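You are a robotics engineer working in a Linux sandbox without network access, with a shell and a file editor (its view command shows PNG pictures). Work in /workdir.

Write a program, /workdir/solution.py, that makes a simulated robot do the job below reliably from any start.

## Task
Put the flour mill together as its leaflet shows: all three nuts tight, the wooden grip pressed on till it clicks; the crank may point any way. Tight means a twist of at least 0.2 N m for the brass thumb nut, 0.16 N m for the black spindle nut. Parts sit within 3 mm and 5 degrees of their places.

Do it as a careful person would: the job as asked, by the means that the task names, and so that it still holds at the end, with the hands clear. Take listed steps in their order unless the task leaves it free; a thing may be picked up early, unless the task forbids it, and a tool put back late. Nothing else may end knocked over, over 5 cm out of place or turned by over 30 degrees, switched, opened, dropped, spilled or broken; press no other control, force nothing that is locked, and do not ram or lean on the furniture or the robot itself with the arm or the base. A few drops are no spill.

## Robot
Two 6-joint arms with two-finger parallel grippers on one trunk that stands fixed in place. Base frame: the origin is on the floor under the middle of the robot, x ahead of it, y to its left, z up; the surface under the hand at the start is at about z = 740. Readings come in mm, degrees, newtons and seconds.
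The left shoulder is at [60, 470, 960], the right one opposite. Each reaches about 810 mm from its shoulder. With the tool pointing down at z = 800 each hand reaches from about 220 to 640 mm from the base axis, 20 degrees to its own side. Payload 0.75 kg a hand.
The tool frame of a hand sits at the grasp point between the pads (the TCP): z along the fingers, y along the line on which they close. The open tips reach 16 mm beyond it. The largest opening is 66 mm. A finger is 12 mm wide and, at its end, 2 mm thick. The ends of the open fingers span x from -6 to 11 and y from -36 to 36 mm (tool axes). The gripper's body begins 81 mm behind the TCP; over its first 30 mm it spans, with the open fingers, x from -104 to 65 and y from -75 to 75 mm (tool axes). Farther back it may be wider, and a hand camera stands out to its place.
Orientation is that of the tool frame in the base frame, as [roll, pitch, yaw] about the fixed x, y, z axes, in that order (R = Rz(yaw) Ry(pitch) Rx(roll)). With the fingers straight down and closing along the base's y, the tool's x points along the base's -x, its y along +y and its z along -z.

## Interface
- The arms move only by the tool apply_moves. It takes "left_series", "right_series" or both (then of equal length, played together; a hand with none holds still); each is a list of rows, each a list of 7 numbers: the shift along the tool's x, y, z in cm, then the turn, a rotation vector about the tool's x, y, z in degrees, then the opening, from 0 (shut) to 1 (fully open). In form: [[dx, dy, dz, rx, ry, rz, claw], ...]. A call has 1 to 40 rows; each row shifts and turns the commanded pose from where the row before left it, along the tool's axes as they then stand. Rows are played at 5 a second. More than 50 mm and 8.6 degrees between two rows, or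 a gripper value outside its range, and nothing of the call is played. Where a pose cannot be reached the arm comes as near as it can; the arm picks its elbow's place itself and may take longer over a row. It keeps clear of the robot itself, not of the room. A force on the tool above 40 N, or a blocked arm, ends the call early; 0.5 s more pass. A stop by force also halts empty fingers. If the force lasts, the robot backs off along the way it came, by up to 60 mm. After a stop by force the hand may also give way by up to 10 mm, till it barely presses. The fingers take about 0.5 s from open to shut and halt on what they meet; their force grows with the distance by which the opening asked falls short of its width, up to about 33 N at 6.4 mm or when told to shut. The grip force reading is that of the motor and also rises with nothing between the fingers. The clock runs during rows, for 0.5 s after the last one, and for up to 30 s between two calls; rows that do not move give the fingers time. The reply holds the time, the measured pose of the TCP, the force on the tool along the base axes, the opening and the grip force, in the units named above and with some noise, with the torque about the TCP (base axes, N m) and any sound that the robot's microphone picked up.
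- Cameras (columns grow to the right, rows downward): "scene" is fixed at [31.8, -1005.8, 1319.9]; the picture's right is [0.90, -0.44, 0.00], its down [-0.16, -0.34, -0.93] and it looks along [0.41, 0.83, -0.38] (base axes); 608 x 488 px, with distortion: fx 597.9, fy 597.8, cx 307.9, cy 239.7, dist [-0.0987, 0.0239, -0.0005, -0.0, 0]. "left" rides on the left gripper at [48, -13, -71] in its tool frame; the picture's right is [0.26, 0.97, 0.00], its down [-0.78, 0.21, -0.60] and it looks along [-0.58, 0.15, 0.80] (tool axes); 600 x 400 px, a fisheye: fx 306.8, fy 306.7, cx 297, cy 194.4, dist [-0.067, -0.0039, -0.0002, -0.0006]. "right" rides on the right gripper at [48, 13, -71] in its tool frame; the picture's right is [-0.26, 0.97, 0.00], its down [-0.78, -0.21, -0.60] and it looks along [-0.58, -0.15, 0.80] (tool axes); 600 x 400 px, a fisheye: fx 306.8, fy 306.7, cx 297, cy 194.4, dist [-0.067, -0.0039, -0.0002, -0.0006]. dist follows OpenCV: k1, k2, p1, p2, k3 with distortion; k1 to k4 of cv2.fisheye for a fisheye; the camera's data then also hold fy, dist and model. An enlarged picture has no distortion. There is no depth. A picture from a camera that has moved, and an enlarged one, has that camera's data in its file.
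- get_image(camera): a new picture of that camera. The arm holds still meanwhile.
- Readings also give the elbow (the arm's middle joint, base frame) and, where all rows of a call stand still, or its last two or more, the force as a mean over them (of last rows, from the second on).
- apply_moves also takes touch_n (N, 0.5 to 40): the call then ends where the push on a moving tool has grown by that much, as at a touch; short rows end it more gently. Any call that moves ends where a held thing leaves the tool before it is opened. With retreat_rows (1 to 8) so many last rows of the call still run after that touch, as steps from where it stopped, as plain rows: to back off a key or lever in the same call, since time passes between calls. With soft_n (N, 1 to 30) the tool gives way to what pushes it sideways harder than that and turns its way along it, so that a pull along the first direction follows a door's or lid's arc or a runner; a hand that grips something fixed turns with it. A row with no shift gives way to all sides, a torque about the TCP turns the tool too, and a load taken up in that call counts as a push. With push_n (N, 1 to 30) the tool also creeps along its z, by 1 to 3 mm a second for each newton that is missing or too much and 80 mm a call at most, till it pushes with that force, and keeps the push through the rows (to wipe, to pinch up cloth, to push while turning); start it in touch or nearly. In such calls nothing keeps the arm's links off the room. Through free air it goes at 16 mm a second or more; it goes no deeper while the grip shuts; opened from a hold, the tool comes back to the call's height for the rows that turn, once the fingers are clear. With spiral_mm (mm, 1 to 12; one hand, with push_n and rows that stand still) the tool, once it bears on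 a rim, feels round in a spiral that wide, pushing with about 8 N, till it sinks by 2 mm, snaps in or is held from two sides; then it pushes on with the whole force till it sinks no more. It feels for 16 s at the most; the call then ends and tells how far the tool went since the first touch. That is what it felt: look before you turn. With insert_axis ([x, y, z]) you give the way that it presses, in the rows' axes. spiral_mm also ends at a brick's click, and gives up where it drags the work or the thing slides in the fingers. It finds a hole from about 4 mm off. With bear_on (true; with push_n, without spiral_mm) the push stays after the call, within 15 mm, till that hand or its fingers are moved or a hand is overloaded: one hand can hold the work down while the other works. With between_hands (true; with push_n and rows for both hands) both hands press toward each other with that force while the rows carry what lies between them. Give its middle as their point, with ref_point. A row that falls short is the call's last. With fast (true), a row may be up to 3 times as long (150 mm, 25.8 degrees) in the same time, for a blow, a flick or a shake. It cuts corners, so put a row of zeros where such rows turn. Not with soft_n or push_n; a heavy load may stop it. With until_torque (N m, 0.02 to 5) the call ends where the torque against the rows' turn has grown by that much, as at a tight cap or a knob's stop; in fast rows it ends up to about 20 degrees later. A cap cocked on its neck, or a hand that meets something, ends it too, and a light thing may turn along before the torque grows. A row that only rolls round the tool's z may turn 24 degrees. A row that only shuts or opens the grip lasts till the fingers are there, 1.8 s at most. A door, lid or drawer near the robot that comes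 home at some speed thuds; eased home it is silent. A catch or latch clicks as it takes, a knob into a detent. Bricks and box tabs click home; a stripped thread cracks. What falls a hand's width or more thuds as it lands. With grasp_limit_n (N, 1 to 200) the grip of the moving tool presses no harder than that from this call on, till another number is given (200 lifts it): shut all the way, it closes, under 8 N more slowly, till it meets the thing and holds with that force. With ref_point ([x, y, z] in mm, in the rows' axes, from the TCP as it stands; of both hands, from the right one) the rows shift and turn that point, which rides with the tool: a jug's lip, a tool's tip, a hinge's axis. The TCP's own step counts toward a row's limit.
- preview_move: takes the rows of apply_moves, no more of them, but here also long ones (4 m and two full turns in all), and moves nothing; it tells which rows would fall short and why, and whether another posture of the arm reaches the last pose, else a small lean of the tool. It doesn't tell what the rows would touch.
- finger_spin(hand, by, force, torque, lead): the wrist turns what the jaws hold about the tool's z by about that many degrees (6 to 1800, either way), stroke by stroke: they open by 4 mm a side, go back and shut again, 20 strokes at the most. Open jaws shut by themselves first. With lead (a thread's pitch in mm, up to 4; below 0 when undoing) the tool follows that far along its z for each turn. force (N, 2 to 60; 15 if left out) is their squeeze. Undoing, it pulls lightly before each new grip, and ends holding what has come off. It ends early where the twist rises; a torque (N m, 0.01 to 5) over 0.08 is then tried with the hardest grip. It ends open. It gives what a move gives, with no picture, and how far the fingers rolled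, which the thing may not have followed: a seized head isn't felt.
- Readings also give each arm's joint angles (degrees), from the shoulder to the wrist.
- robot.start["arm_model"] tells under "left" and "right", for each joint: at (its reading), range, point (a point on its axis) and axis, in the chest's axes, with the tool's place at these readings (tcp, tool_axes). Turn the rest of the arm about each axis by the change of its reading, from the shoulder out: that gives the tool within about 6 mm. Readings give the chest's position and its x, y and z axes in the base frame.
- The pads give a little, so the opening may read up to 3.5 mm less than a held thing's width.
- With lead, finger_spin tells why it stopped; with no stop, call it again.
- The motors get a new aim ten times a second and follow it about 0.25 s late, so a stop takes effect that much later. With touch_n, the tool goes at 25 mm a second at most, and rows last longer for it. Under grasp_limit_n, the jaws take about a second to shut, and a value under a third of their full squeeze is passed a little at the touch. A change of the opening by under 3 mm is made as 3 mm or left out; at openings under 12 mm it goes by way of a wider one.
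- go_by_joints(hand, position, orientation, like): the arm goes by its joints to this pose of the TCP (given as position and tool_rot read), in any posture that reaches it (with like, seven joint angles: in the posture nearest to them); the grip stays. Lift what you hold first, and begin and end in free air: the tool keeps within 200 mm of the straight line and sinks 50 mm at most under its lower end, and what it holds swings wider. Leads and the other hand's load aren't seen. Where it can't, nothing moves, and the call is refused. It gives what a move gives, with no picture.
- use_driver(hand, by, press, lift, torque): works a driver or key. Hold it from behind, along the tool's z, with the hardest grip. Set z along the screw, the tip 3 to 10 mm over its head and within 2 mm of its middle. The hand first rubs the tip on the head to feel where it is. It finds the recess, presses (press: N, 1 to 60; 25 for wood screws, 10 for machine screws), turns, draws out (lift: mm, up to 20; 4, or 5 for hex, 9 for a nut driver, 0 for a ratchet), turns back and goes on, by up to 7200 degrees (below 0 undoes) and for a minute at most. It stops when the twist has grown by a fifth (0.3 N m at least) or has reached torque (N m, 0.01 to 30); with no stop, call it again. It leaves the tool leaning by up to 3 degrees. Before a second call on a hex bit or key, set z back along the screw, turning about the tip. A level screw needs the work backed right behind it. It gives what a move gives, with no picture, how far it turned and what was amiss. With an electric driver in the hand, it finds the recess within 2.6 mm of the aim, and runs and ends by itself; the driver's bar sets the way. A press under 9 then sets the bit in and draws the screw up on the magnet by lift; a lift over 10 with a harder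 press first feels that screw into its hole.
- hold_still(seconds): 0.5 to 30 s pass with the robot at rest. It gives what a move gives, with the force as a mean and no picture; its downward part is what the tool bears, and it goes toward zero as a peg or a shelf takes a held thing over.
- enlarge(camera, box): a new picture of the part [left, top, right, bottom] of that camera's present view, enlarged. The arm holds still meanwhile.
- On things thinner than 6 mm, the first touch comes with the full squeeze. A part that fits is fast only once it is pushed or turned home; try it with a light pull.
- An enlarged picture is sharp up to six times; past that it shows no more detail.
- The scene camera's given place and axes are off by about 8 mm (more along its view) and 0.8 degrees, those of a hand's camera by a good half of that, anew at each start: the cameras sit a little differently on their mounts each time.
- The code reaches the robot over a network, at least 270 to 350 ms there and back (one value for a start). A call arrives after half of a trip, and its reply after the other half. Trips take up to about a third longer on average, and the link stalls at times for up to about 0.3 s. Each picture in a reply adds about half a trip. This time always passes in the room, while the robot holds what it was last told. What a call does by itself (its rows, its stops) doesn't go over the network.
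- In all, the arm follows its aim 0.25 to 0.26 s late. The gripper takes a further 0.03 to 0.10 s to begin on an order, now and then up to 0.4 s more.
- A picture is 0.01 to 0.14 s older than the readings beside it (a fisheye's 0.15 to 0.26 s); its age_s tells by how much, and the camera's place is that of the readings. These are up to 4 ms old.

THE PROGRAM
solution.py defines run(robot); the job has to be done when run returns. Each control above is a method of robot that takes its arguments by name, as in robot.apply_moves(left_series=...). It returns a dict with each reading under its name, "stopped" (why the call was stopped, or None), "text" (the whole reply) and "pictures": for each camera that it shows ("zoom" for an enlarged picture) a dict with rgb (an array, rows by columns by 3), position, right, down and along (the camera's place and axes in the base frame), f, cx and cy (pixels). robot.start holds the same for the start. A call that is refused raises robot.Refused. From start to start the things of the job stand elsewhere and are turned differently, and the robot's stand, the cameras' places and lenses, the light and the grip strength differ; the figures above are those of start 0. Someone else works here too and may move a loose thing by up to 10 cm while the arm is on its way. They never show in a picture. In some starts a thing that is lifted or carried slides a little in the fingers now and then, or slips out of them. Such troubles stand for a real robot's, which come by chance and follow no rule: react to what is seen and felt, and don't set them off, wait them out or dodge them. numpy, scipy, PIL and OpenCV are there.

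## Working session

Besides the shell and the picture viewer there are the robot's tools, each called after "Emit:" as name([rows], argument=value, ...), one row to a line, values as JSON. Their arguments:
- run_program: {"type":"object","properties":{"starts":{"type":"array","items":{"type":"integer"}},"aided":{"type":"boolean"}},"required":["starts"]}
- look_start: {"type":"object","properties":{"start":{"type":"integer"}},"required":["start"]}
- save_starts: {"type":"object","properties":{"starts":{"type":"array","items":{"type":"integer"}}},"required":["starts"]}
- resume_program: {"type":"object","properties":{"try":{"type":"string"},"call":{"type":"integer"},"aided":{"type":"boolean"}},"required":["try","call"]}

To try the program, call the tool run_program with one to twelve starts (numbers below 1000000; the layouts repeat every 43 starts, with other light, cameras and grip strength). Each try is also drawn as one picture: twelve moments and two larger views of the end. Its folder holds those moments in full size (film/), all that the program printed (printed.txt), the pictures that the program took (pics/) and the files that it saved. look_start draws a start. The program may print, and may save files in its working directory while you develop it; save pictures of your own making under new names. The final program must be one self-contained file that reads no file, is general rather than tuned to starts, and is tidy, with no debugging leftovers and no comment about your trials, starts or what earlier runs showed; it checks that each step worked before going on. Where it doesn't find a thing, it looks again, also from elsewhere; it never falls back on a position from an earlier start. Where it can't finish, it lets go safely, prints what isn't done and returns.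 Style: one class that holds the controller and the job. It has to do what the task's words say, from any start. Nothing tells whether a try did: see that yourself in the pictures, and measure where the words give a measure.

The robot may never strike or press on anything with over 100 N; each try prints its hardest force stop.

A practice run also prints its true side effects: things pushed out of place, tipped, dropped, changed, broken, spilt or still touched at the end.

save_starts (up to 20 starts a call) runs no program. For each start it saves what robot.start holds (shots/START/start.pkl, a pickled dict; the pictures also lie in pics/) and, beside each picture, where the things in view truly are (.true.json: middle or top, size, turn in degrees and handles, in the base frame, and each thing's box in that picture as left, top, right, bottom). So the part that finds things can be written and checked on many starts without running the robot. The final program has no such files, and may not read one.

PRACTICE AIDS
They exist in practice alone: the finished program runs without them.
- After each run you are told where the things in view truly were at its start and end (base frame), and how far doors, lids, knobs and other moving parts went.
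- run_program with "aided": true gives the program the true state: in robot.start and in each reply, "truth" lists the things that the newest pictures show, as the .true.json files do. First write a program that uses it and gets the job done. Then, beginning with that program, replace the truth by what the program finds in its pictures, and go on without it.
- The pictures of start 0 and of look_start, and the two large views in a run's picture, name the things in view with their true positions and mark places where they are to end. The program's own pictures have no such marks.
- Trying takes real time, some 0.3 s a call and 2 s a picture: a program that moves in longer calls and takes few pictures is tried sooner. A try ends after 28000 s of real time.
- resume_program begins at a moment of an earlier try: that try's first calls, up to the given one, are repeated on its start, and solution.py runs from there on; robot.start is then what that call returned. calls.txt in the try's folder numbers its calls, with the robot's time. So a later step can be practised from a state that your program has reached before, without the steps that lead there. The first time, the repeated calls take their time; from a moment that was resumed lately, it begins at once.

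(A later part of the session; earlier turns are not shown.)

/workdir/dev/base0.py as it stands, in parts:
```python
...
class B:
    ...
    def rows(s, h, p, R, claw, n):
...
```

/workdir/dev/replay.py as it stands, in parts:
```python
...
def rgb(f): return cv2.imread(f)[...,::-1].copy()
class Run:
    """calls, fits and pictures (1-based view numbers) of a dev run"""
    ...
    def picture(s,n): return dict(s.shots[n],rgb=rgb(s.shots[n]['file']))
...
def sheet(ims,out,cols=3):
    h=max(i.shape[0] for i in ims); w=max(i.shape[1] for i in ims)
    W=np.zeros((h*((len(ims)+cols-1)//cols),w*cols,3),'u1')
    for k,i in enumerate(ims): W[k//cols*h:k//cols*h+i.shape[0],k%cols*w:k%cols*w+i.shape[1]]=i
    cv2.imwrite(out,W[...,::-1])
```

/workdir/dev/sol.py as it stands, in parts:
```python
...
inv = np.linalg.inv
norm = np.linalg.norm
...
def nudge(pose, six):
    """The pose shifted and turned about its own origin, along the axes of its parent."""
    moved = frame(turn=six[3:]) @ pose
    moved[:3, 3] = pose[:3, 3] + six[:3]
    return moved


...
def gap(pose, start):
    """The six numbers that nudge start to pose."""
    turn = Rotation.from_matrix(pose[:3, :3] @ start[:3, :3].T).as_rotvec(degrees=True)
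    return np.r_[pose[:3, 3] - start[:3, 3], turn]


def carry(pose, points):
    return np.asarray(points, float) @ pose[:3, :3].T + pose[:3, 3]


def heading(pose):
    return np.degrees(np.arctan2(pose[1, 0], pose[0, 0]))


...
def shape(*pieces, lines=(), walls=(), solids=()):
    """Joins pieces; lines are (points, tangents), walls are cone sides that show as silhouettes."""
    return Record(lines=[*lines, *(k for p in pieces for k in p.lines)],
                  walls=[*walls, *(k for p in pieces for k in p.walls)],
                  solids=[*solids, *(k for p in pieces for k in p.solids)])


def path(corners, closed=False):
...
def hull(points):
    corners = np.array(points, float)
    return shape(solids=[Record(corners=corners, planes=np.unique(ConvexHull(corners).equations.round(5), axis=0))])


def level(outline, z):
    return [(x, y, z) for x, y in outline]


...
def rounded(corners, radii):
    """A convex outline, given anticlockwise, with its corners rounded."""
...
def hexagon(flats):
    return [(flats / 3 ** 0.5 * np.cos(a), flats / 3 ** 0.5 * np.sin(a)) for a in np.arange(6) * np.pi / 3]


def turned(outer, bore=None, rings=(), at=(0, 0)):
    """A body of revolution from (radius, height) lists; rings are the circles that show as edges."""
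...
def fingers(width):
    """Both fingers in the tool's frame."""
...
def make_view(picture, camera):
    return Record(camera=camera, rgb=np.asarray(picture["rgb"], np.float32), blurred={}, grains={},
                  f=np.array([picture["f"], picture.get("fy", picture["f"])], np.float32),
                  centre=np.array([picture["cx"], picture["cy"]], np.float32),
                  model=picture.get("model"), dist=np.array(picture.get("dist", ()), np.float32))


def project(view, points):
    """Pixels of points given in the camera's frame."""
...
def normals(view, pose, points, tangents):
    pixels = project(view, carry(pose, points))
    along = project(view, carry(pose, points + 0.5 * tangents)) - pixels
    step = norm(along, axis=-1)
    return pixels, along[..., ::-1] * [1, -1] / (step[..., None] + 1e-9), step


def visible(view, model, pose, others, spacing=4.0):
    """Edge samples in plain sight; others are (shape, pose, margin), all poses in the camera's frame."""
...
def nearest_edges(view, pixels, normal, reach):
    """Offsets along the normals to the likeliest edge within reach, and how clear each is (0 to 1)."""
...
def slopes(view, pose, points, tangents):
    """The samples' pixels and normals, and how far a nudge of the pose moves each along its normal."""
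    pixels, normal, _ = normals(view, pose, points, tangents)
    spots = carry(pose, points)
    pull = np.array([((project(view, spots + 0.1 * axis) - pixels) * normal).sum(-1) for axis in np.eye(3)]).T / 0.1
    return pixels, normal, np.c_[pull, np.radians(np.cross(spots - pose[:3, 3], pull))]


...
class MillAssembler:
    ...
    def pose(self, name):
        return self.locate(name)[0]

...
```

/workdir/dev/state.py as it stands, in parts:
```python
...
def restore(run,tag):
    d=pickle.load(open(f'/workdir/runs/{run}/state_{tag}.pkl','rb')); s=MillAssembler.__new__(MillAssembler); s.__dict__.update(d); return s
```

View /tmp/m.jpg

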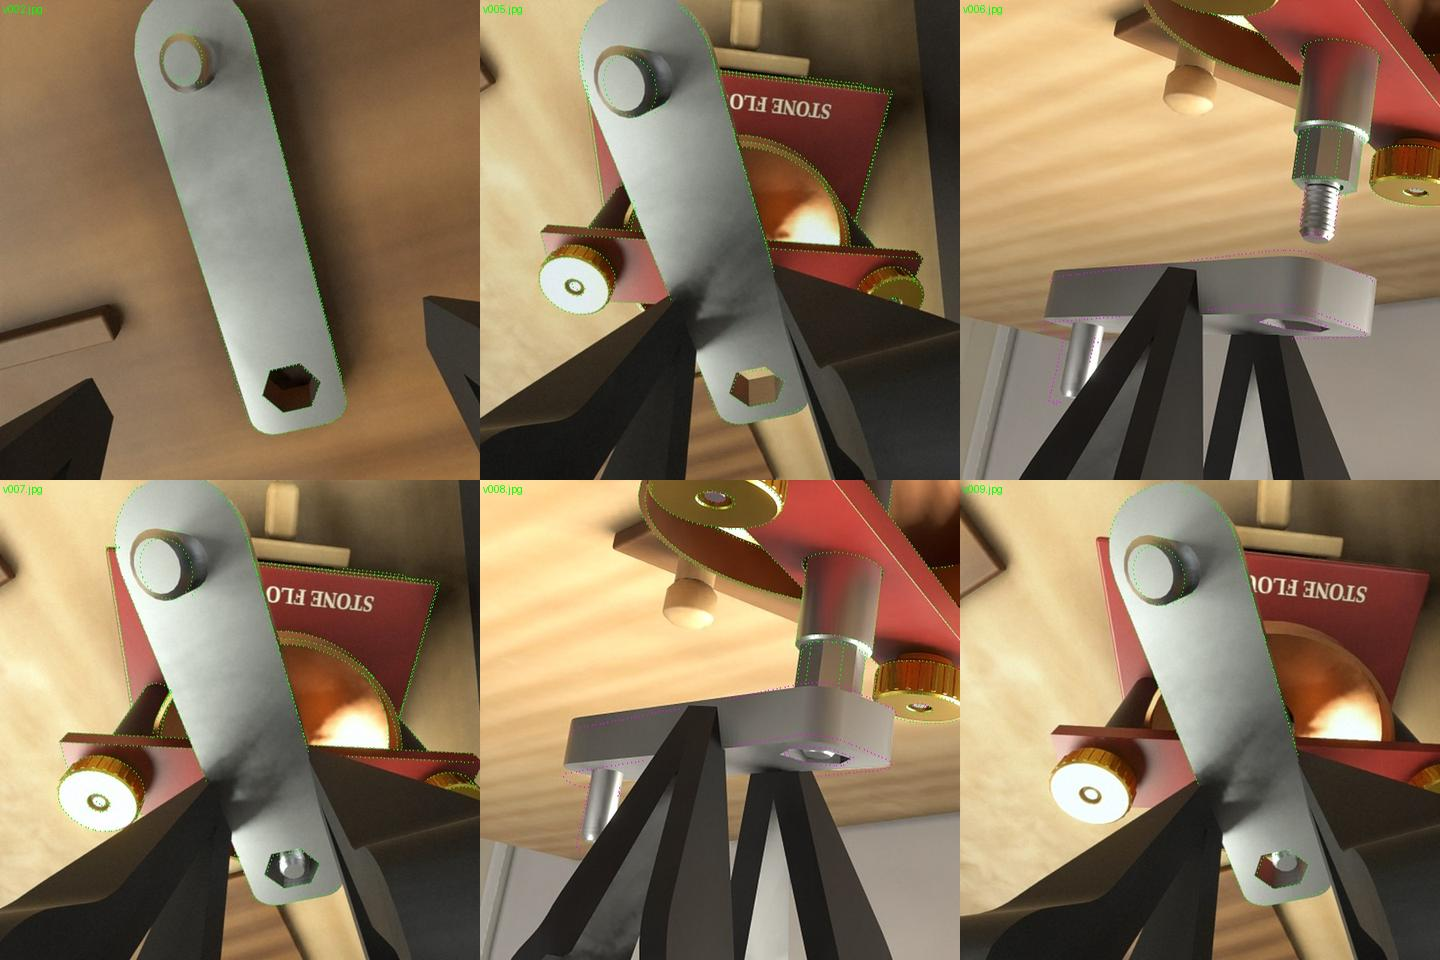

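```bash
cd /workdir && cat dev/replay.py dev/dims.py dev/state.py; cat src/c_pictures.py
```

```text
import sys,pickle,os,glob,json,numpy as np,cv2
sys.path.insert(0,'/workdir/dev')
np.set_printoptions(precision=2, suppress=True, linewidth=220)
NAMES={'red mill body':'body','flour drawer':'drawer','grey millstone':'grey stone','brass bush':'bush','drive shaft':'shaft','beige millstone':'beige stone','wooden stone casing':'casing','copper hopper':'hopper','black pillar':'pillar','red bridge bar':'bridge','mill crank':'crank','brass thumb nut':'thumb nut','black spindle nut':'spindle nut','wooden crank grip':'grip'}
def rgb(f): return cv2.imread(f)[...,::-1].copy()
class Run:
    """calls, fits and pictures (1-based view numbers) of a dev run"""
    class Refused(Exception): pass
    def __init__(s,run):
        s.dir=d=f'/workdir/runs/{run}'; s.calls,s.fits=pickle.load(open(d+'/tap.pkl','rb'))
        files=sorted(glob.glob(d+'/pics/*.png'),key=lambda f:int(os.path.basename(f).split('_')[0]))
        s.start=s.calls[0][2]; s.shots=[None]; files=[f for f in files if not os.path.basename(f).startswith('000_')]
        for c,p in s.start['pictures'].items(): p['rgb']=rgb(f'{d}/pics/000_{c}.png')
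        for k,(name,kw,r) in enumerate(s.calls[1:],1):
            for c,p in r['pictures'].items(): p['file']=files[len(s.shots)-1]; p['camera']=kw['camera']; p['call']=k; s.shots.append(p)
        s.k=0
    def picture(s,n): return dict(s.shots[n],rgb=rgb(s.shots[n]['file']))
    def __getattr__(s,name):
        def call(**kw):
            s.k+=1; n,_,r=s.calls[s.k]; assert n==name,(s.k,n,name)
            return dict(r,pictures={c:dict(p,rgb=rgb(p['file'])) for c,p in r['pictures'].items()})
        return call
def truth(start):
    import sol
    out=[]
    for t in json.load(open(f'/workdir/shots/{start%43}/pics/000_scene.true.json'))['things']:
        if t['name'] in NAMES:
            n=NAMES[t['name']]; T=sol.flat(*t['centre'][:2],t['foot_top_z'][0],t['yaw']+90)
            out.append((n,T@sol.flat(2,38,0) if n=='crank' else T))
    return out
def sheet(ims,out,cols=3):
    h=max(i.shape[0] for i in ims); w=max(i.shape[1] for i in ims)
    W=np.zeros((h*((len(ims)+cols-1)//cols),w*cols,3),'u1')
    for k,i in enumerate(ims): W[k//cols*h:k//cols*h+i.shape[0],k%cols*w:k%cols*w+i.shape[1]]=i
    cv2.imwrite(out,W[...,::-1])
import sys; sys.path.insert(0,'/workdir/dev')
from part import *
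def crank(w0,w1,e0,e1,r0,r1,t,af,pr,pa,pb):
    edge=rounded([(-w1,-e1),(w1,-e1),(w0,e0),(-w0,e0)],[r1,r1,r0,r0])
    return shape(path(level(edge,t),True),path(level(edge,0.2),True),hull(level(edge[::3],0)+level(edge[::3],t)),path(level(hexagon(af),t),True),
                 turned([(pa,t),(pb,29),(pb-.8,30)],rings=[(pb-.8,30)],at=(0,-pr)))
def drawer(px0,px1,pw,ph,bw,bh,bx,wall,kw,kz0,kz1,z0):
    return shape(prism(oblong(px0,px1,-pw,pw),.3,ph),
        path([(px1,-bw,bh),(bx,-bw,bh),(bx,bw,bh),(px1,bw,bh)]),path([(px1,wall-bw,bh),(bx-wall,wall-bw,bh),(bx-wall,bw-wall,bh),(px1,bw-wall,bh)]),
        path([(px1,-bw,z0),(bx,-bw,z0),(bx,bw,z0),(px1,bw,z0)]),*(path([(bx,y,z0),(bx,y,bh)]) for y in(-bw,bw)),
        block(px1,bx,-bw,wall-bw,0,bh),block(px1,bx,bw-wall,bw,0,bh),block(bx-wall,bx,-bw,bw,0,bh),block(px1,bx,-bw,bw,0,3),
        *(path([(-65,y,z),(px0-2,y,z)]) for y in(-kw,kw) for z in (kz0,kz1)),block(-68,px0,-kw,kw,kz0,kz1))
M={'crank':(crank,dict(w0=14.5,w1=10,e0=12,e1=85,r0=7,r1=8,t=12,af=14,pr=76,pa=4,pb=3.5)),
'drawer':(drawer,dict(px0=-45,px1=-38,pw=34,ph=35,bw=28,bh=29,bx=68,wall=3,kw=6.5,kz0=10,kz1=26,z0=.3)),
'shaft':(lambda a,h,s,r,b,bore:shape(prism(hexagon(a),0,h),prism(hexagon(b),s,96),turned([(r,h),(r,s-.8),(r-.8,s)],rings=[(r,s-.8),(bore,96)])),dict(a=20,h=14,s=84,r=9,b=13,bore=4.5)),
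'hopper':(lambda ri,z1,z2,rh,zh,rf,zf:turned([(rf,0),(rf,zf),(51,z1),(51,41)],[(rh,0),(rh,zh),(ri,z2),(ri,41)],[(51,41),(ri,41),(51,z1),(ri,z2),(rh,zh),(rf,0)]),dict(ri=49.3,z1=29,z2=29,rh=13,zh=5,rf=36,zf=4)),
'casing':(lambda a,b,c,d:turned([(40,0),(40,d)],[(a,0),(a,c),(b,42)],[(40,0.2),(40,d),(b,42),(a,c)]),dict(a=29,b=31,c=40,d=41.7)),
'grey stone':(lambda r,a,b,h,hz:turned([(r,0),(r,18)],[(h,0),(h,18)],[(r,a),(r,b),(h,hz)]),dict(r=28,a=.5,b=17.5,h=4.5,hz=17)),
'beige stone':(lambda r,a,b,af:shape(turned([(r,0),(r,20)],[(11,0),(11,20)],[(r,a),(r,b)]),path(level(hexagon(af),20),True)),dict(r=28,a=.5,b=19.5,af=21)),
'bush':(lambda r,c,a,b,d:turned([(r,0),(r,9-c),(r-c,9)],[(a,0),(a,9)],[(r,c),(r,9-c),(r-c,9),(b,9),(a,d)]),dict(r=9,c=.7,a=4.5,b=5.5,d=8)),
'thumb nut 1':(lambda r,s,t,c,b:turned([(7,0),(7,s-.01),(r,s),(r,14-c),(t,14)],[(b,0),(b,14)],[(r,s),(r,14-c),(t,14),(b,14)]),dict(r=13,s=4,t=12,c=1,b=3.6)),
'spindle nut':(lambda r,s,t,c,b:turned([(9,0),(9,s-.01),(r,s),(r,17-c),(t,17)],[(b,0),(b,17)],[(r,s),(r,17-c),(t,17),(b,17)]),dict(r=17,s=5,t=16,c=1,b=4.6)),
'pillar 1':(lambda r,c,b,d:turned([(r,0),(r,82-c)],[(b,0),(b,82)],[(r,c),(r,82-c),(b,d)]),dict(r=9,c=.7,b=3.5,d=81)),
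'bridge':(lambda w,l,t,c,h,y:shape(prism(oblong(-w,w,-l,l),0,t),circle(c,t),circle(h,t,(0,y)),circle(h,t,(0,-y))),dict(w=15,l=78,t=8,c=10,h=3.9,y=64)),
'grip':(lambda a,s,r,t,u:turned([(a,0),(a,s-3),(r,s),(r,t),(u,38),(3,40)],rings=[(a,0.2),(r,s),(r,t)]),dict(a=10,s=23,r=13,t=35,u=9)),
'body':(lambda x,y,t,b,tw,t0,t1,sp,sr,ry,top,rt:shape(path(level(oblong(-x,x,-y,y),t),True),path(level(oblong(-x,x,-y,y),b),True),path([(-67,-tw,t0),(-67,-tw,t1),(-67,tw,t1),(-67,tw,t0)],True),block(-67,67,-79,79,4,55),rod(sp,0,top),rod(sr,ry,rt),rod(sr,-ry,rt)),
   dict(x=68,y=80,t=55.6,b=4.4,tw=30,t0=12,t1=44,sp=4,sr=3,ry=64,top=190,rt=158))}
R=Run('014_start0')
for name in sys.argv[1:] or M:
    make,p=M[name]; F=[f for f in R.fits if f['name']==name and sum(g['view']==f['view'] for g in R.fits)==1]
    V=[make_view(R.picture(f['view']),f['camera']) for f in F]; O=[[(fingers(66),f['world'][f['camera'].split()[0]],1)]+[(SHAPES[n.rstrip(' 12')],T,0) for n,T in f['world'].items() if n in('casing','thumb nut 1') and n!=name] for f in F]
    def cost(p,sig):
        m=make(**p); c=0
        for v,T,o in zip(V,poses,O):
            P,G=visible(v,m,T,o,3); px,n,_=normals(v,T,P,G); k=v.f[0]/norm(T[:3,3]); s=max(sig*k,1.2)
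            off,cl=nearest_edges(v,px,n,max(3,2.5*s)); c+=(cl**2*np.exp(-.5*(off/s)**2)).mean()
        return c/len(V)
    for step,sig in((.8,.7),(.4,.4),(.2,.25),(.1,.2),(.1,.2)):
        poses=[align(v,make(**p),f['before'],o,f['cov']+np.diag([.3]*3+[0]*3)**2).pose for v,f,o in zip(V,F,O)]; best=cost(p,sig)
        for k in p:
            for d in(step,-step):
                for _ in range(4):
                    q=dict(p); q[k]+=d
                    try: c=cost(q,sig)
                    except Exception: break
                    if c>best+3e-4: best,p=c,q
                    else: break
    print(name,'%.2f'%best,{k:round(v,1) for k,v in p.items()},[(f['cam']@T)[:3,3].round(1).tolist() for f,T in zip(F,poses)][0],flush=True)
import sys; sys.path.insert(0,'/workdir/dev')
from replay import *; from sol import *
def restore(run,tag):
    d=pickle.load(open(f'/workdir/runs/{run}/state_{tag}.pkl','rb')); s=MillAssembler.__new__(MillAssembler); s.__dict__.update(d); return s
# ---------------------------------------------------------------- pictures

BLURS = (1.5, 2, 3, 4, 6, 8, 12)
SCATTER = np.vstack([np.zeros(6), np.random.default_rng(0).normal(size=(4000, 6))])


def camera_pose(picture):
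    pose = np.eye(4)
    pose[:3, :3] = Rotation.from_matrix(np.c_[picture["right"], picture["down"], picture["along"]]).as_matrix()
    pose[:3, 3] = picture["position"]
    return pose


def make_view(picture, camera):
    return Record(camera=camera, rgb=np.asarray(picture["rgb"], np.float32), blurred={}, grains={},
                  f=np.array([picture["f"], picture.get("fy", picture["f"])], np.float32),
                  centre=np.array([picture["cx"], picture["cy"]], np.float32),
                  model=picture.get("model"), dist=np.array(picture.get("dist", ()), np.float32))


def project(view, points):
    """Pixels of points given in the camera's frame."""
    x, y, z = points[..., 0], points[..., 1], points[..., 2]
    if view.model == "fisheye":
        off = np.hypot(x, y) + 1e-6
        angle = np.arctan2(off, z)
        scale = angle / off * (1 + angle ** 2 * np.polyval(view.dist[::-1], angle ** 2))
    else:
        scale = 1 / np.maximum(z, 1e-2)
        if view.model:
            square = np.minimum((x * x + y * y) * scale * scale, 1)
            scale = scale * (1 + square * (view.dist[0] + square * view.dist[1]))
    return points[..., :2] * scale[..., None] * view.f + view.centre


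def inside(view, pixels, border):
    height, width = view.rgb.shape[:2]
    u, v = pixels[..., 0], pixels[..., 1]
    within = (u > border) & (v > border) & (u < width - 1 - border) & (v < height - 1 - border)
    if view.model == "fisheye":
        within &= np.hypot(u - view.centre[0], v - view.centre[1]) < 0.95 * view.f[0]
    return within


def read(image, pixels):
    pixels = pixels.astype(np.float32).reshape(len(pixels), -1, 2)
    return cv2.remap(image, pixels, None, cv2.INTER_LINEAR, borderMode=cv2.BORDER_REPLICATE)


def normals(view, pose, points, tangents):
    pixels = project(view, carry(pose, points))
    along = project(view, carry(pose, points + 0.5 * tangents)) - pixels
    step = norm(along, axis=-1)
    return pixels, along[..., ::-1] * [1, -1] / (step[..., None] + 1e-9), step


def visible(view, model, pose, others, spacing=4.0):
    """Edge samples in plain sight; others are (shape, pose, margin), all poses in the camera's frame."""
    points, tangents = outline(model, inv(pose)[:3, 3])
    pixels, _, step = normals(view, pose, points, tangents)
    step = np.where(inside(view, pixels, 4) & (carry(pose, points)[:, 2] > 5), np.minimum(step, spacing), 0)
    keep = np.diff(np.floor(np.cumsum(step) / spacing), prepend=0) > 0
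    points, tangents = points[keep], tangents[keep]
    for other, place, margin in [(model, pose, -0.3), *others]:
        into = inv(place)
        keep = ~hidden(other, carry(into @ pose, points), into[:3, 3], margin)
        points, tangents = points[keep], tangents[keep]
    return points, tangents


def blurred(view, blur):
    if blur not in view.blurred:
        view.blurred[blur] = cv2.GaussianBlur(view.rgb, (0, 0), blur)
    return view.blurred[blur]


def grain(view, blur):
    """Edge directions as (cos, sin) of the double angle, near unit length on any clear edge."""
    if blur not in view.grains:
        image = np.log(blurred(view, blur) + 25)
        dx, dy = (cv2.Sobel(image, -1, *order, scale=blur / 8) for order in ((1, 0), (0, 1)))
        xx, yy, xy = (dx * dx).sum(-1), (dy * dy).sum(-1), (dx * dy).sum(-1)
        view.grains[blur] = np.dstack([xx - yy, 2 * xy]) / (xx + yy + 0.035 ** 2)[..., None]
    return view.grains[blur]


def agreement(view, poses, points, tangents, blur):
    """For each of many poses, how well the picture's edges run along the samples (1 at best)."""
    field, scores = grain(view, blur), []
    points, ahead = points.astype(np.float32), (points + tangents).astype(np.float32)
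    for first in range(0, len(poses), 1000):
        batch = np.asarray(poses[first:first + 1000], np.float32)
        turn, shift = batch[:, :3, :3].transpose(0, 2, 1), batch[:, None, :3, 3]
        pixels = project(view, points @ turn + shift)
        along = project(view, ahead @ turn + shift) - pixels
        seen = read(field, pixels)
        u, v = along[..., 0], along[..., 1]
        score = (seen[..., 0] * (v * v - u * u) - 2 * seen[..., 1] * u * v) / (u * u + v * v + 1e-9)
        scores.append((score * inside(view, pixels, 1)).mean(1))
    return np.concatenate(scores)


def nearest_edges(view, pixels, normal, reach):
    """Offsets along the normals to the likeliest edge within reach, and how clear each is (0 to 1)."""
    blur = max(1, round(reach / 5))
    across = np.arange(-reach - blur, reach + blur + 0.01, blur / 2)
    grid = (pixels[:, None, None] + across[:, None, None] * normal[:, None, None]
            + np.arange(-3, 4, 1.5)[:, None] * (normal[:, ::-1] * [1, -1])[:, None, None])
    profile = read(blurred(view, blur), grid).reshape(len(pixels), len(across), -1, 3).mean(2)
    slope = norm(profile[:, 2:] - profile[:, :-2], axis=-1)
    clear = slope / (slope + 1.5 + 0.02 * profile[:, 1:-1].mean(-1))
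    peak = (slope[:, 1:-1] >= slope[:, :-2]) & (slope[:, 1:-1] > slope[:, 2:])
    worth = peak * clear[:, 1:-1] ** 2 * np.exp(-0.5 * (across[2:-2] / reach * 1.2) ** 2)
    row, best = np.arange(len(pixels)), worth.argmax(1) + 1
    before, top, after = slope[row, best - 1], slope[row, best], slope[row, best + 1]
    between = (0.5 * (before - after) / (before - 2 * top + after - 1e-9)).clip(-1, 1)
    return across[best + 1] + between * blur / 2, np.where(worth.max(1) > 0, clear[row, best], 0)


def slopes(view, pose, points, tangents):
    """The samples' pixels and normals, and how far a nudge of the pose moves each along its normal."""
    pixels, normal, _ = normals(view, pose, points, tangents)
    spots = carry(pose, points)
    pull = np.array([((project(view, spots + 0.1 * axis) - pixels) * normal).sum(-1) for axis in np.eye(3)]).T / 0.1
    return pixels, normal, np.c_[pull, np.radians(np.cross(spots - pose[:3, 3], pull))]


def peaks(scores, places, count, apart):
    """Indices of the best scores whose places lie some way apart."""
    order, found = np.argsort(-scores)[:3000], []
    while len(order) and len(found) < count:
        found.append(order[0])
        order = order[norm(places[order] - places[order[0]], axis=1) > apart]
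    return found


def align(view, model, pose, others, covariance):
    """Fits a shape to the picture's edges, round a pose in the camera's frame whose nudge has this covariance.

    The nudge is basis @ unknowns, where the unknowns had unit variance and now have the covariance given back.
    """
    points, tangents = visible(view, model, pose, others)
    if len(points) < 12:
        return None
    basis = np.linalg.cholesky(covariance + np.diag([0.03] * 3 + [0.01] * 3) ** 2)
    effects = slopes(view, pose, points, tangents)[2] @ basis
    powers, axes = np.linalg.eigh(effects.T @ effects / len(points))
    basis, spans = basis @ axes, np.sqrt(np.maximum(powers, 1e-9))
    few = slice(None, None, len(points) // 100 + 1)
    blurs = [blur for blur in BLURS if np.prod(2 * np.floor(3 * spans / blur + 0.3) + 1) > 2000]
    blurs = BLURS[:len(blurs) + 1][::-1]
    pool = SCATTER * np.minimum(1.3, 3 * spans / blurs[0])
    for blur in (blurs[0], *blurs):
        scores = agreement(view, nudges(pose, pool @ basis.T), points[few], tangents[few], blur) - 0.006 * (pool ** 2).sum(1)
        seeds = pool[peaks(scores, pool * spans, 12, 1.5 * blur)]
        pool = (seeds[:, None] + SCATTER[:120] * np.minimum(0.7, 0.6 * blur / spans)).reshape(-1, 6)
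    fits = [refine(view, model, pose, others, basis, seed, 8) for seed in seeds[:3]]
    best = max(fits, key=merit)
    return max([best] + [refine(view, model, pose, others, basis, best.unknowns, reach) for reach in (8, 24)], key=merit)


def merit(fit):
    return fit.score - 0.006 * fit.unknowns @ fit.unknowns


def refine(view, model, pose, others, basis, unknowns, reach):
    scale = view.f[0] / norm(pose[:3, 3])
    finest, noise = max(2.0, 0.55 * scale), np.hypot(0.5, 0.12 * scale)
    for number, reach in enumerate(np.geomspace(max(reach, 1.5 * finest), finest, 5)):
        placed = nudge(pose, basis @ unknowns)
        if number in (0, 3):
            points, tangents = visible(view, model, placed, others)
        if len(points) < 12:
            return Record(score=0.0, count=0, unknowns=unknowns, basis=basis, covariance=np.eye(6), pose=placed)
        pixels, normal, rows = slopes(view, placed, points, tangents)
        offsets, clear = nearest_edges(view, pixels, normal, reach)
        rows, change = rows @ basis, np.zeros(6)
        for width in np.array([0.7, 0.5, 0.4, 0.4]) * reach:
            weights = (clear / noise / (1 + ((offsets - rows @ change) / width) ** 2)) ** 2 / max(1, len(points) / 80)
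            information = np.eye(6) + rows.T @ (weights[:, None] * rows)
            change = np.linalg.solve(information, rows.T @ (weights * offsets) - unknowns)
        unknowns = unknowns + change
    placed = nudge(pose, basis @ unknowns)
    score = agreement(view, [placed], points, tangents, 1.5 if scale < 4 else 2)[0]
    return Record(score=score, count=len(points), unknowns=unknowns, basis=basis, covariance=inv(information), pose=placed)


def sweep(view, model, rest, period, camera, allowed, others):
    """Likely poses of a shape anywhere in an enlarged picture that allowed(spots) permits, the best first.

    The shape lies as the pose rest has it, but for a level shift and a turn that repeats every period degrees.
    """
    eye, into, level = camera[:3, 3], inv(camera), rest[2, 3]
    height, width = view.rgb.shape[:2]

    def ground(pixels):
        rays = np.c_[(pixels - view.centre) / view.f, np.ones(len(pixels))] @ camera[:3, :3].T
        return eye + rays * ((level - eye[2]) / np.minimum(rays[:, 2], -0.05))[:, None]

    def polished(pose):
        points, tangents = visible(view, model, into @ pose, others, 7)
        share = len(points) / max(len(visible(view, model, into @ pose, [], 7)[0]), 1)
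        if len(points) < 8:
            return 0, pose
        for size in (blur, blur / 2):
            batch = nudges(pose, SCATTER[:150] * [size / scale, size / scale, 2, 0.5, 0.5, 50 * size / radius * bool(period)])
            score = agreement(view, into @ batch, points, tangents, max(size / 2, 1.5))
            pose = batch[score.argmax()]
        return score.max() * share ** 0.3, pose

    middle = ground(np.array([[width / 2, height / 2]]))[0]
    scale = view.f[0] / norm(middle - eye)
    radius = scale * norm(carry(rest, skeleton(model))[:, :2], axis=1).max()
    blur = min(BLURS[1:], key=lambda size: abs(np.log(size * 13 / radius)))
    spots = ground(np.mgrid[0:width:1.3 * blur, 0:height:1.3 * blur].reshape(2, -1).T)
    spots = spots[allowed(spots)]
    poses, scores = [np.zeros((0, 4, 4))], [[]]
    for turn in np.arange(0, period or 1, np.degrees(1.5 * blur / radius)) if len(spots) else ():
        points, tangents = visible(view, model, into @ flat(*middle[:2], 0, bearing(middle - eye) + turn) @ rest, [])
        few = slice(None, None, len(points) // 70 + 1)
        batch = nudges(rest, np.c_[spots[:, :2], 0 * spots, bearing((spots - eye).T) + turn])
        score = agreement(view, into @ batch, points[few], tangents[few], blur)
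        best = np.argsort(-score)[:600 if period < 90 else 100]
        poses.append(batch[best])
        scores.append(score[best])
    poses = np.concatenate(poses)
    places = np.c_[poses[:, :2, 3], poses[:, :2, 1] * (30 if period > 90 else 0)]
    found = [polished(pose) for pose in poses[peaks(np.concatenate(scores), places, 30, 8)]]
    return [pose for score, pose in sorted(found, key=lambda pair: -pair[0]) if score > 0.25]
```

```bash
cd /workdir && cat src/a_geometry.py | sed -n 1,212p
```

```text
from functools import lru_cache
from itertools import combinations
from types import SimpleNamespace as Record

import cv2
import numpy as np
from scipy.optimize import milp
from scipy.spatial import ConvexHull
from scipy.spatial.transform import Rotation

X, Y, Z = np.eye(3)
inv = np.linalg.inv
norm = np.linalg.norm


# ---------------------------------------------------------------- frames (4 x 4; mm and degrees)

def frame(shift=(0, 0, 0), turn=(0, 0, 0)):
    pose = np.eye(4)
    pose[:3, :3] = cv2.Rodrigues(np.radians(np.array(turn, float)))[0]
    pose[:3, 3] = shift
    return pose


def flat(x, y, z, yaw=0.0):
    return frame((x, y, z), (0, 0, yaw))


def nudge(pose, six):
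    """The pose shifted and turned about its own origin, along the axes of its parent."""
    moved = frame(turn=six[3:]) @ pose
    moved[:3, 3] = pose[:3, 3] + six[:3]
    return moved


def nudges(pose, sixes):
    moved = np.tile(pose, (len(sixes), 1, 1))
    moved[:, :3, :3] = Rotation.from_rotvec(sixes[:, 3:], degrees=True).as_matrix() @ pose[:3, :3]
    moved[:, :3, 3] += sixes[:, :3]
    return moved


def gap(pose, start):
    """The six numbers that nudge start to pose."""
    turn = Rotation.from_matrix(pose[:3, :3] @ start[:3, :3].T).as_rotvec(degrees=True)
    return np.r_[pose[:3, 3] - start[:3, 3], turn]


def carry(pose, points):
    return np.asarray(points, float) @ pose[:3, :3].T + pose[:3, 3]


def heading(pose):
    return np.degrees(np.arctan2(pose[1, 0], pose[0, 0]))


def lean(pose):
    return np.degrees(np.arccos(np.clip(pose[2, 2], -1, 1)))


def bearing(vector):
    return np.degrees(np.arctan2(vector[1], vector[0]))


def pointing(position, yaw, tilt=0.0):
    """A tool pose with the fingers down, tipped forward by tilt; the camera trails and looks toward yaw."""
    return flat(*position, yaw) @ frame(turn=(0, 180 - tilt, 0))


def lever(axes, origin):
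    """Takes a nudge along these axes and about this origin to a twist about the base's origin."""
    return np.block([[axes, np.radians(np.cross(origin, axes.T).T)], [np.zeros((3, 3)), axes]])


def wrap(angle, period=360.0):
    return (angle + period / 2) % period - period / 2


# ---------------------------------------------------------------- shapes: edges to match, solids that hide

def shape(*pieces, lines=(), walls=(), solids=()):
    """Joins pieces; lines are (points, tangents), walls are cone sides that show as silhouettes."""
    return Record(lines=[*lines, *(k for p in pieces for k in p.lines)],
                  walls=[*walls, *(k for p in pieces for k in p.walls)],
                  solids=[*solids, *(k for p in pieces for k in p.solids)])


def path(corners, closed=False):
    corners = np.array(corners, float)
    ends = np.roll(corners, -1, 0) if closed else corners[1:]
    lines = []
    for a, b in zip(corners, ends):
        count = max(int(norm(b - a) / 0.5), 1)
        along = (np.arange(count)[:, None] + 0.5) / count
        lines.append((a + along * (b - a), np.tile((b - a) / norm(b - a), (count, 1))))
    return shape(lines=lines)


def circle(radius, z, at=(0, 0), span=(0, 360)):
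    angle = np.radians(np.arange(*span, np.degrees(0.5 / radius)))
    cos, sin = np.cos(angle), np.sin(angle)
    return shape(lines=[(np.c_[at[0] + radius * cos, at[1] + radius * sin, 0 * cos + z], np.c_[-sin, cos, 0 * cos])])


def hull(points):
    corners = np.array(points, float)
    return shape(solids=[Record(corners=corners, planes=np.unique(ConvexHull(corners).equations.round(5), axis=0))])


def level(outline, z):
    return [(x, y, z) for x, y in outline]


def prism(outline, low, high):
    return shape(path(level(outline, low), True), path(level(outline, high), True),
                 *(path([(x, y, low), (x, y, high)]) for x, y in outline),
                 hull(level(outline, low) + level(outline, high)))


def oblong(x0, x1, y0, y1):
    return [(x0, y0), (x1, y0), (x1, y1), (x0, y1)]


def block(x0, x1, y0, y1, z0, z1):
    return hull(level(oblong(x0, x1, y0, y1), z0) + level(oblong(x0, x1, y0, y1), z1))


def rounded(corners, radii):
    """A convex outline, given anticlockwise, with its corners rounded."""
    corners, points = np.array(corners, float), []
    for before, corner, after, radius in zip(np.roll(corners, 1, 0), corners, np.roll(corners, -1, 0), radii):
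        back, on = (before - corner) / norm(before - corner), (after - corner) / norm(after - corner)
        centre = corner + radius * (back + on) / np.sqrt(1 - (back @ on) ** 2)
        first = np.radians(bearing(-back) - 90)
        points += [centre + radius * np.array([np.cos(a), np.sin(a)])
                   for a in np.linspace(first, first + np.arccos(-back @ on), 7)]
    return points


def hexagon(flats):
    return [(flats / 3 ** 0.5 * np.cos(a), flats / 3 ** 0.5 * np.sin(a)) for a in np.arange(6) * np.pi / 3]


def turned(outer, bore=None, rings=(), at=(0, 0)):
    """A body of revolution from (radius, height) lists; rings are the circles that show as edges."""
    outer = np.array(outer, float)
    bore = np.array(bore or [(0, outer[0, 1]), (0, outer[-1, 1])], float)
    walls = [(*at, *a, *b) for a, b in zip(outer, outer[1:]) if b[1] - a[1] > 3]
    return shape(*(circle(r, z, at) for r, z in rings), walls=walls,
                 solids=[Record(planes=None, at=np.array(at, float), outer=outer, bore=bore)])


def outline(model, eye):
    """Points and tangents of the model's edges and silhouettes, for an eye in the model's frame."""
    lines = list(model.lines)
    for x, y, r0, z0, r1, z1 in model.walls:
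        away = np.hypot(eye[0] - x, eye[1] - y)
        cos = (r0 + (r1 - r0) / (z1 - z0) * (eye[2] - z0)) / max(away, 1e-6)
        for side in (-1, 1) if abs(cos) < 1 else ():
            angle = np.arctan2(eye[1] - y, eye[0] - x) + side * np.arccos(cos)
            lines += path([(x + r * np.cos(angle), y + r * np.sin(angle), z) for r, z in ((r0, z0), (r1, z1))]).lines
    return np.vstack([k[0] for k in lines]), np.vstack([k[1] for k in lines])


def hidden(model, points, eye, margin):
    """Which points the model, grown by margin, hides from the eye (all in the model's frame)."""
    ray = eye - points
    mask = np.zeros(len(points), bool)
    for solid in model.solids:
        planes = solid.planes
        if planes is None:
            (x, y), r = solid.at, solid.outer[:, 0].max()
            planes = np.array([[1, 0, 0, -x - r], [-1, 0, 0, x - r], [0, 1, 0, -y - r], [0, -1, 0, y - r],
                               [0, 0, 1, -solid.outer[-1, 1]], [0, 0, -1, solid.outer[0, 1]]])
        rate = ray @ planes[:, :3].T
        rate[np.abs(rate) < 1e-9] = 1e-9
        cut = (margin - points @ planes[:, :3].T - planes[:, 3]) / rate
        enter = np.where(rate < 0, cut, 0).max(1).clip(0)
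        leave = np.where(rate > 0, cut, 1).min(1).clip(None, 1)
        met = np.flatnonzero(enter < leave)
        if solid.planes is None and len(met):
            steps = enter[met, None] + (leave - enter)[met, None] * np.linspace(0, 1, 24)
            probe = points[met, None] + steps[..., None] * ray[met, None]
            radius = norm(probe[..., :2] - solid.at, axis=-1)
            bore = np.interp(probe[..., 2], solid.bore[:, 1], solid.bore[:, 0])
            beyond = radius > np.interp(probe[..., 2], solid.outer[:, 1], solid.outer[:, 0]) + margin
            met = met[~beyond.all(1) & ~((radius < bore - margin) & (bore > 0)).all(1)]
        mask[met] = True
    return mask


def distance(model, points, hollow=False):
    """A lower bound on how far each point lies outside the model's solids (below 0 inside); bores count if hollow."""
    least = np.full(len(points), np.inf)
    for solid in model.solids:
        if solid.planes is None:
            radius, z = norm(points[:, :2] - solid.at, axis=1), points[:, 2]
            away = np.max([radius - np.interp(z, solid.outer[:, 1], solid.outer[:, 0]),
                           z - solid.outer[-1, 1], solid.outer[0, 1] - z], 0)
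            if hollow:
                away = np.maximum(away, 0.5 * (np.interp(z, solid.bore[:, 1], solid.bore[:, 0]) - radius))
        else:
            away = (points @ solid.planes[:, :3].T + solid.planes[:, 3]).max(1)
        least = np.minimum(least, away)
    return least


def skeleton(model):
    """Points a few millimetres apart on the model's edges and sides."""
    return np.vstack([outline(model, 1e4 * eye)[0][::6] for eye in (X, Y)])
```

```bash
cd /workdir && cat > /tmp/crank_fit.py <<'EOF'
import sys; sys.path.insert(0,'/workdir/dev')
from state import *
from scipy.optimize import least_squares
R=Run('034_start2')
def last(n): return [f for f in R.fits if f['view']==n][-1]
def crank(w0,w1,e0,e1,r0,r1,t,af,pr,pa,pb,ph):
    edge=rounded([(-w1,-e1),(w1,-e1),(w0,e0),(-w0,e0)],[r1,r1,r0,r0])
    return shape(path(level(edge,t),True),path(level(edge,0.2),True),hull(level(edge[::3],0)+level(edge[::3],t)),path(level(hexagon(af),t),True),
                 turned([(pa,t),(pa,ph-1),(pb,ph)],rings=[(pb,ph)],at=(0,-pr)))
pairs=[(5,6),(7,8),(11,12),(13,14)]
V={n:make_view(R.picture(n),last(n)['camera']) for p in pairs for n in p}
s=restore('033_start2','thumbnut2')
# camera poses relative to body
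C={n:inv(last(n)['world']['body']) for n in V}
O={}
for n in V:
    f=last(n); w=f['world']; O[n]=[(fingers(22.),w['right'],1)]
p=dict(w0=14.5,w1=10.4,e0=13.9,e1=86.4,r0=7.5,r1=9.8,t=12,af=14.2,pr=76,pa=3.9,pb=3.2,ph=30)
T={pr:C[pr[0]]@last(pr[0])['world']['crank'] for pr in pairs}
def cost(p,T,sig,prs):
    m=crank(**p); c=0
    for pr in prs:
        for n in pr:
            v=V[n]; P0=inv(C[n])@T[pr]
            P,G=visible(v,m,P0,O[n],3); px,nn,_=normals(v,P0,P,G); k=v.f[0]/norm(P0[:3,3]); s=max(sig*k,1.2)
            off,cl=nearest_edges(v,px,nn,max(3,2.5*s)); c+=(cl**2*np.exp(-.5*(off/s)**2)).mean()
    return c/len(prs)/2
def joint(p,pr,sig):
    m=crank(**p); X0=T[pr]
    for it in range(4):
        A=[];b=[]
        for n in pr:
            v=V[n]; P0=inv(C[n])@X0; P,G=visible(v,m,P0,O[n],3); px,nn,rows=slopes(v,P0,P,G); k=v.f[0]/norm(P0[:3,3])
            off,cl=nearest_edges(v,px,nn,max(3,3*sig*k)); Rm=inv(C[n])[:3,:3]; rows=rows@np.kron(np.eye(2),Rm)
            w=cl/(1+(off/(1.5*sig*k))**2)/k; A.append(rows*w[:,None]); b.append(off*w)
        X0=nudge(X0,np.linalg.lstsq(np.vstack(A+[np.eye(6)*.3]),np.r_[np.concatenate(b),np.zeros(6)],rcond=None)[0])
    T[pr]=X0
pairs=pairs[:2]
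for step,sig in((1,1.5),(.8,1.0),(.5,.7),(.4,.5),(.3,.4),(.2,.3),(.2,.25),(.1,.2),(.1,.2)):
    for pr in pairs: joint(p,pr,sig)
    best=cost(p,T,sig,pairs)
    for k in p:
        for d in(step,-step):
            for _ in range(4):
                q=dict(p); q[k]+=d
                try: c=cost(q,T,sig,pairs)
                except Exception: break
                if c>best+3e-4: best,p=c,q
                else: break
    print('%.2f'%best,{k:round(v,1) for k,v in p.items()},gap(T[pairs[0]],C[5]@last(5)['world']['crank']),flush=True)
ims=[]
for pr in pairs:
    for n in pr:
        v=V[n]; im=v.rgb.astype('u1').copy(); P0=inv(C[n])@T[pr]; P,G=visible(v,crank(**p),P0,O[n],4)
        for u,w in project(v,carry(P0,P)).round().astype(int): im[w:w+2,u]=(0,255,0)
        ims.append(im)
sheet(ims,'/tmp/m.png',2)
print('shaft yaw in body',heading(s.items['shaft'].pose),'body',heading(s.pose('body')), 'world', heading(s.pose('shaft')), np.sqrt(np.diag(s.covariance)[s.items['shaft'].slots]))
EOF
timeout 400 python3 /tmp/crank_fit.py
```

```text
[ WARN:0@0.429] global loadsave.cpp:275 findDecoder imread_('/workdir/runs/034_start2/pics/000_zoom.png'): can't open/read file: check file path/integrity
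Traceback (most recent call last):
  File "/tmp/crank_fit.py", line 4, in <module>
    R=Run('034_start2')
  File "/workdir/dev/replay.py", line 13, in __init__
    for c,p in s.start['pictures'].items(): p['rgb']=rgb(f'{d}/pics/000_{c}.png')
                                                     ~~~^^^^^^^^^^^^^^^^^^^^^^^^^
  File "/workdir/dev/replay.py", line 5, in rgb
    def rgb(f): return cv2.imread(f)[...,::-1].copy()
                       ~~~~~~~~~~~~~^^^^^^^^^^
TypeError: 'NoneType' object is not subscriptable
```

View /tmp/m.png

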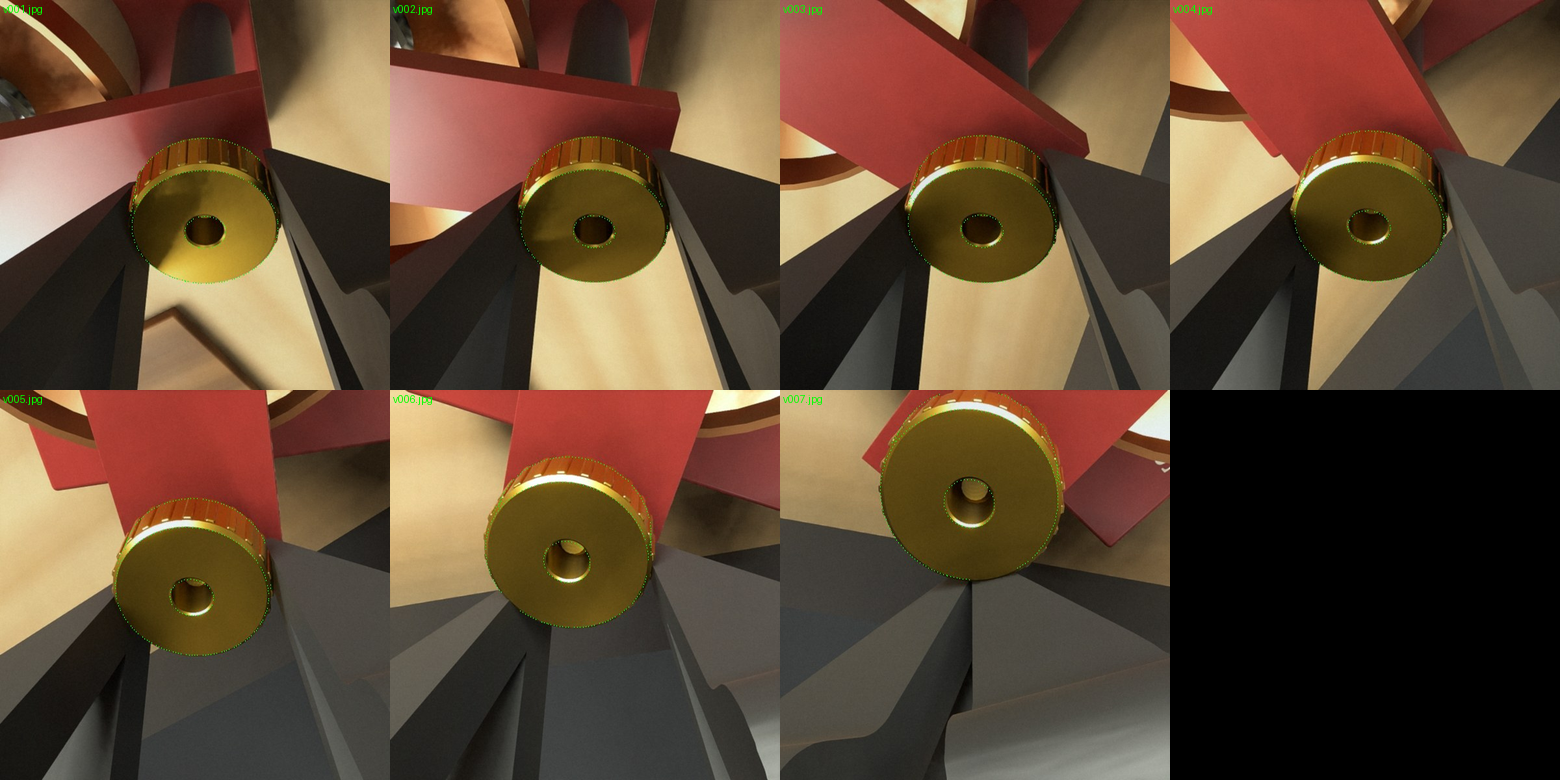

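```bash
cd /workdir && ls runs/034_start2/pics/*.png | wc -l; ls runs/034_start2/pics/*.png | head -4; ls runs/034_start2/v*.jpg | wc -l
sed -i "s|for c,p in s.start\['pictures'\].items(): p\['rgb'\]=rgb(f'{d}/pics/000_{c}.png')|for c,p in s.start['pictures'].items(): p['rgb']=rgb(f'{d}/pics/000_{c}.png') if os.path.exists(f'{d}/pics/000_{c}.png') else None\n        files=files[len(files)-sum(len(r['pictures']) for _,_,r in s.calls[1:]):]|" dev/replay.py; timeout 500 python3 /tmp/crank_fit.py
```

```text
85
runs/034_start2/pics/710_zoom.png
runs/034_start2/pics/712_zoom.png
runs/034_start2/pics/714_zoom.png
runs/034_start2/pics/721_zoom.png
84
0.70 {'w0': 14.5, 'w1': 11.4, 'e0': 13.9, 'e1': 86.4, 'r0': 7.5, 'r1': 9.8, 't': 12, 'af': 14.2, 'pr': 76, 'pa': 3.9, 'pb': 3.2, 'ph': 30} [ 0.18  0.66 -0.15  3.48 -0.4   0.4 ]
0.70 {'w0': 13.7, 'w1': 11.4, 'e0': 13.9, 'e1': 87.2, 'r0': 7.5, 'r1': 10.6, 't': 12, 'af': 14.2, 'pr': 76, 'pa': 3.9, 'pb': 3.2, 'ph': 30} [ 0.4   0.77 -0.26  4.45 -1.    0.55]
0.68 {'w0': 13.7, 'w1': 11.4, 'e0': 13.9, 'e1': 87.2, 'r0': 7.5, 'r1': 10.6, 't': 12, 'af': 14.2, 'pr': 76, 'pa': 3.9, 'pb': 3.2, 'ph': 30} [ 0.54  0.56 -0.27  3.96 -1.09  0.35]
0.65 {'w0': 13.7, 'w1': 11.4, 'e0': 13.9, 'e1': 87.2, 'r0': 6.7, 'r1': 10.6, 't': 12, 'af': 14.2, 'pr': 76, 'pa': 3.9, 'pb': 3.2, 'ph': 30} [ 0.52  0.55 -0.26  3.73 -1.12  0.32]
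0.63 {'w0': 13.7, 'w1': 11.4, 'e0': 13.9, 'e1': 87.2, 'r0': 6.4, 'r1': 10.6, 't': 12, 'af': 14.2, 'pr': 76, 'pa': 3.9, 'pb': 2.9, 'ph': 30.3} [ 0.5   0.56 -0.25  3.67 -1.13  0.32]
0.61 {'w0': 13.9, 'w1': 11.2, 'e0': 13.9, 'e1': 87.2, 'r0': 6.2, 'r1': 10.6, 't': 12, 'af': 14.4, 'pr': 76, 'pa': 4.1, 'pb': 3.1, 'ph': 30.3} [ 0.5   0.57 -0.24  3.61 -1.15  0.32]
0.62 {'w0': 14.1, 'w1': 11.2, 'e0': 13.9, 'e1': 87.2, 'r0': 6.6, 'r1': 10.6, 't': 12, 'af': 14.4, 'pr': 76, 'pa': 4.1, 'pb': 3.1, 'ph': 30.1} [ 0.41  0.64 -0.24  3.81 -1.04  0.39]
0.63 {'w0': 14.1, 'w1': 11.2, 'e0': 14.0, 'e1': 87.2, 'r0': 6.7, 'r1': 10.7, 't': 12.1, 'af': 14.4, 'pr': 75.9, 'pa': 4.0, 'pb': 3.0, 'ph': 30.2} [ 0.39  0.67 -0.24  3.94 -1.04  0.42]
0.65 {'w0': 14.1, 'w1': 11.2, 'e0': 14.0, 'e1': 87.2, 'r0': 6.7, 'r1': 10.7, 't': 12.2, 'af': 14.4, 'pr': 75.9, 'pa': 4.0, 'pb': 3.0, 'ph': 30.2} [ 0.32  0.64 -0.31  3.89 -1.03  0.4 ]
shaft yaw in body -130.2260651841486 body 61.396692437697524 world -68.8290902583963 [0.04 0.06 0.03 0.04 0.03 0.22]
```

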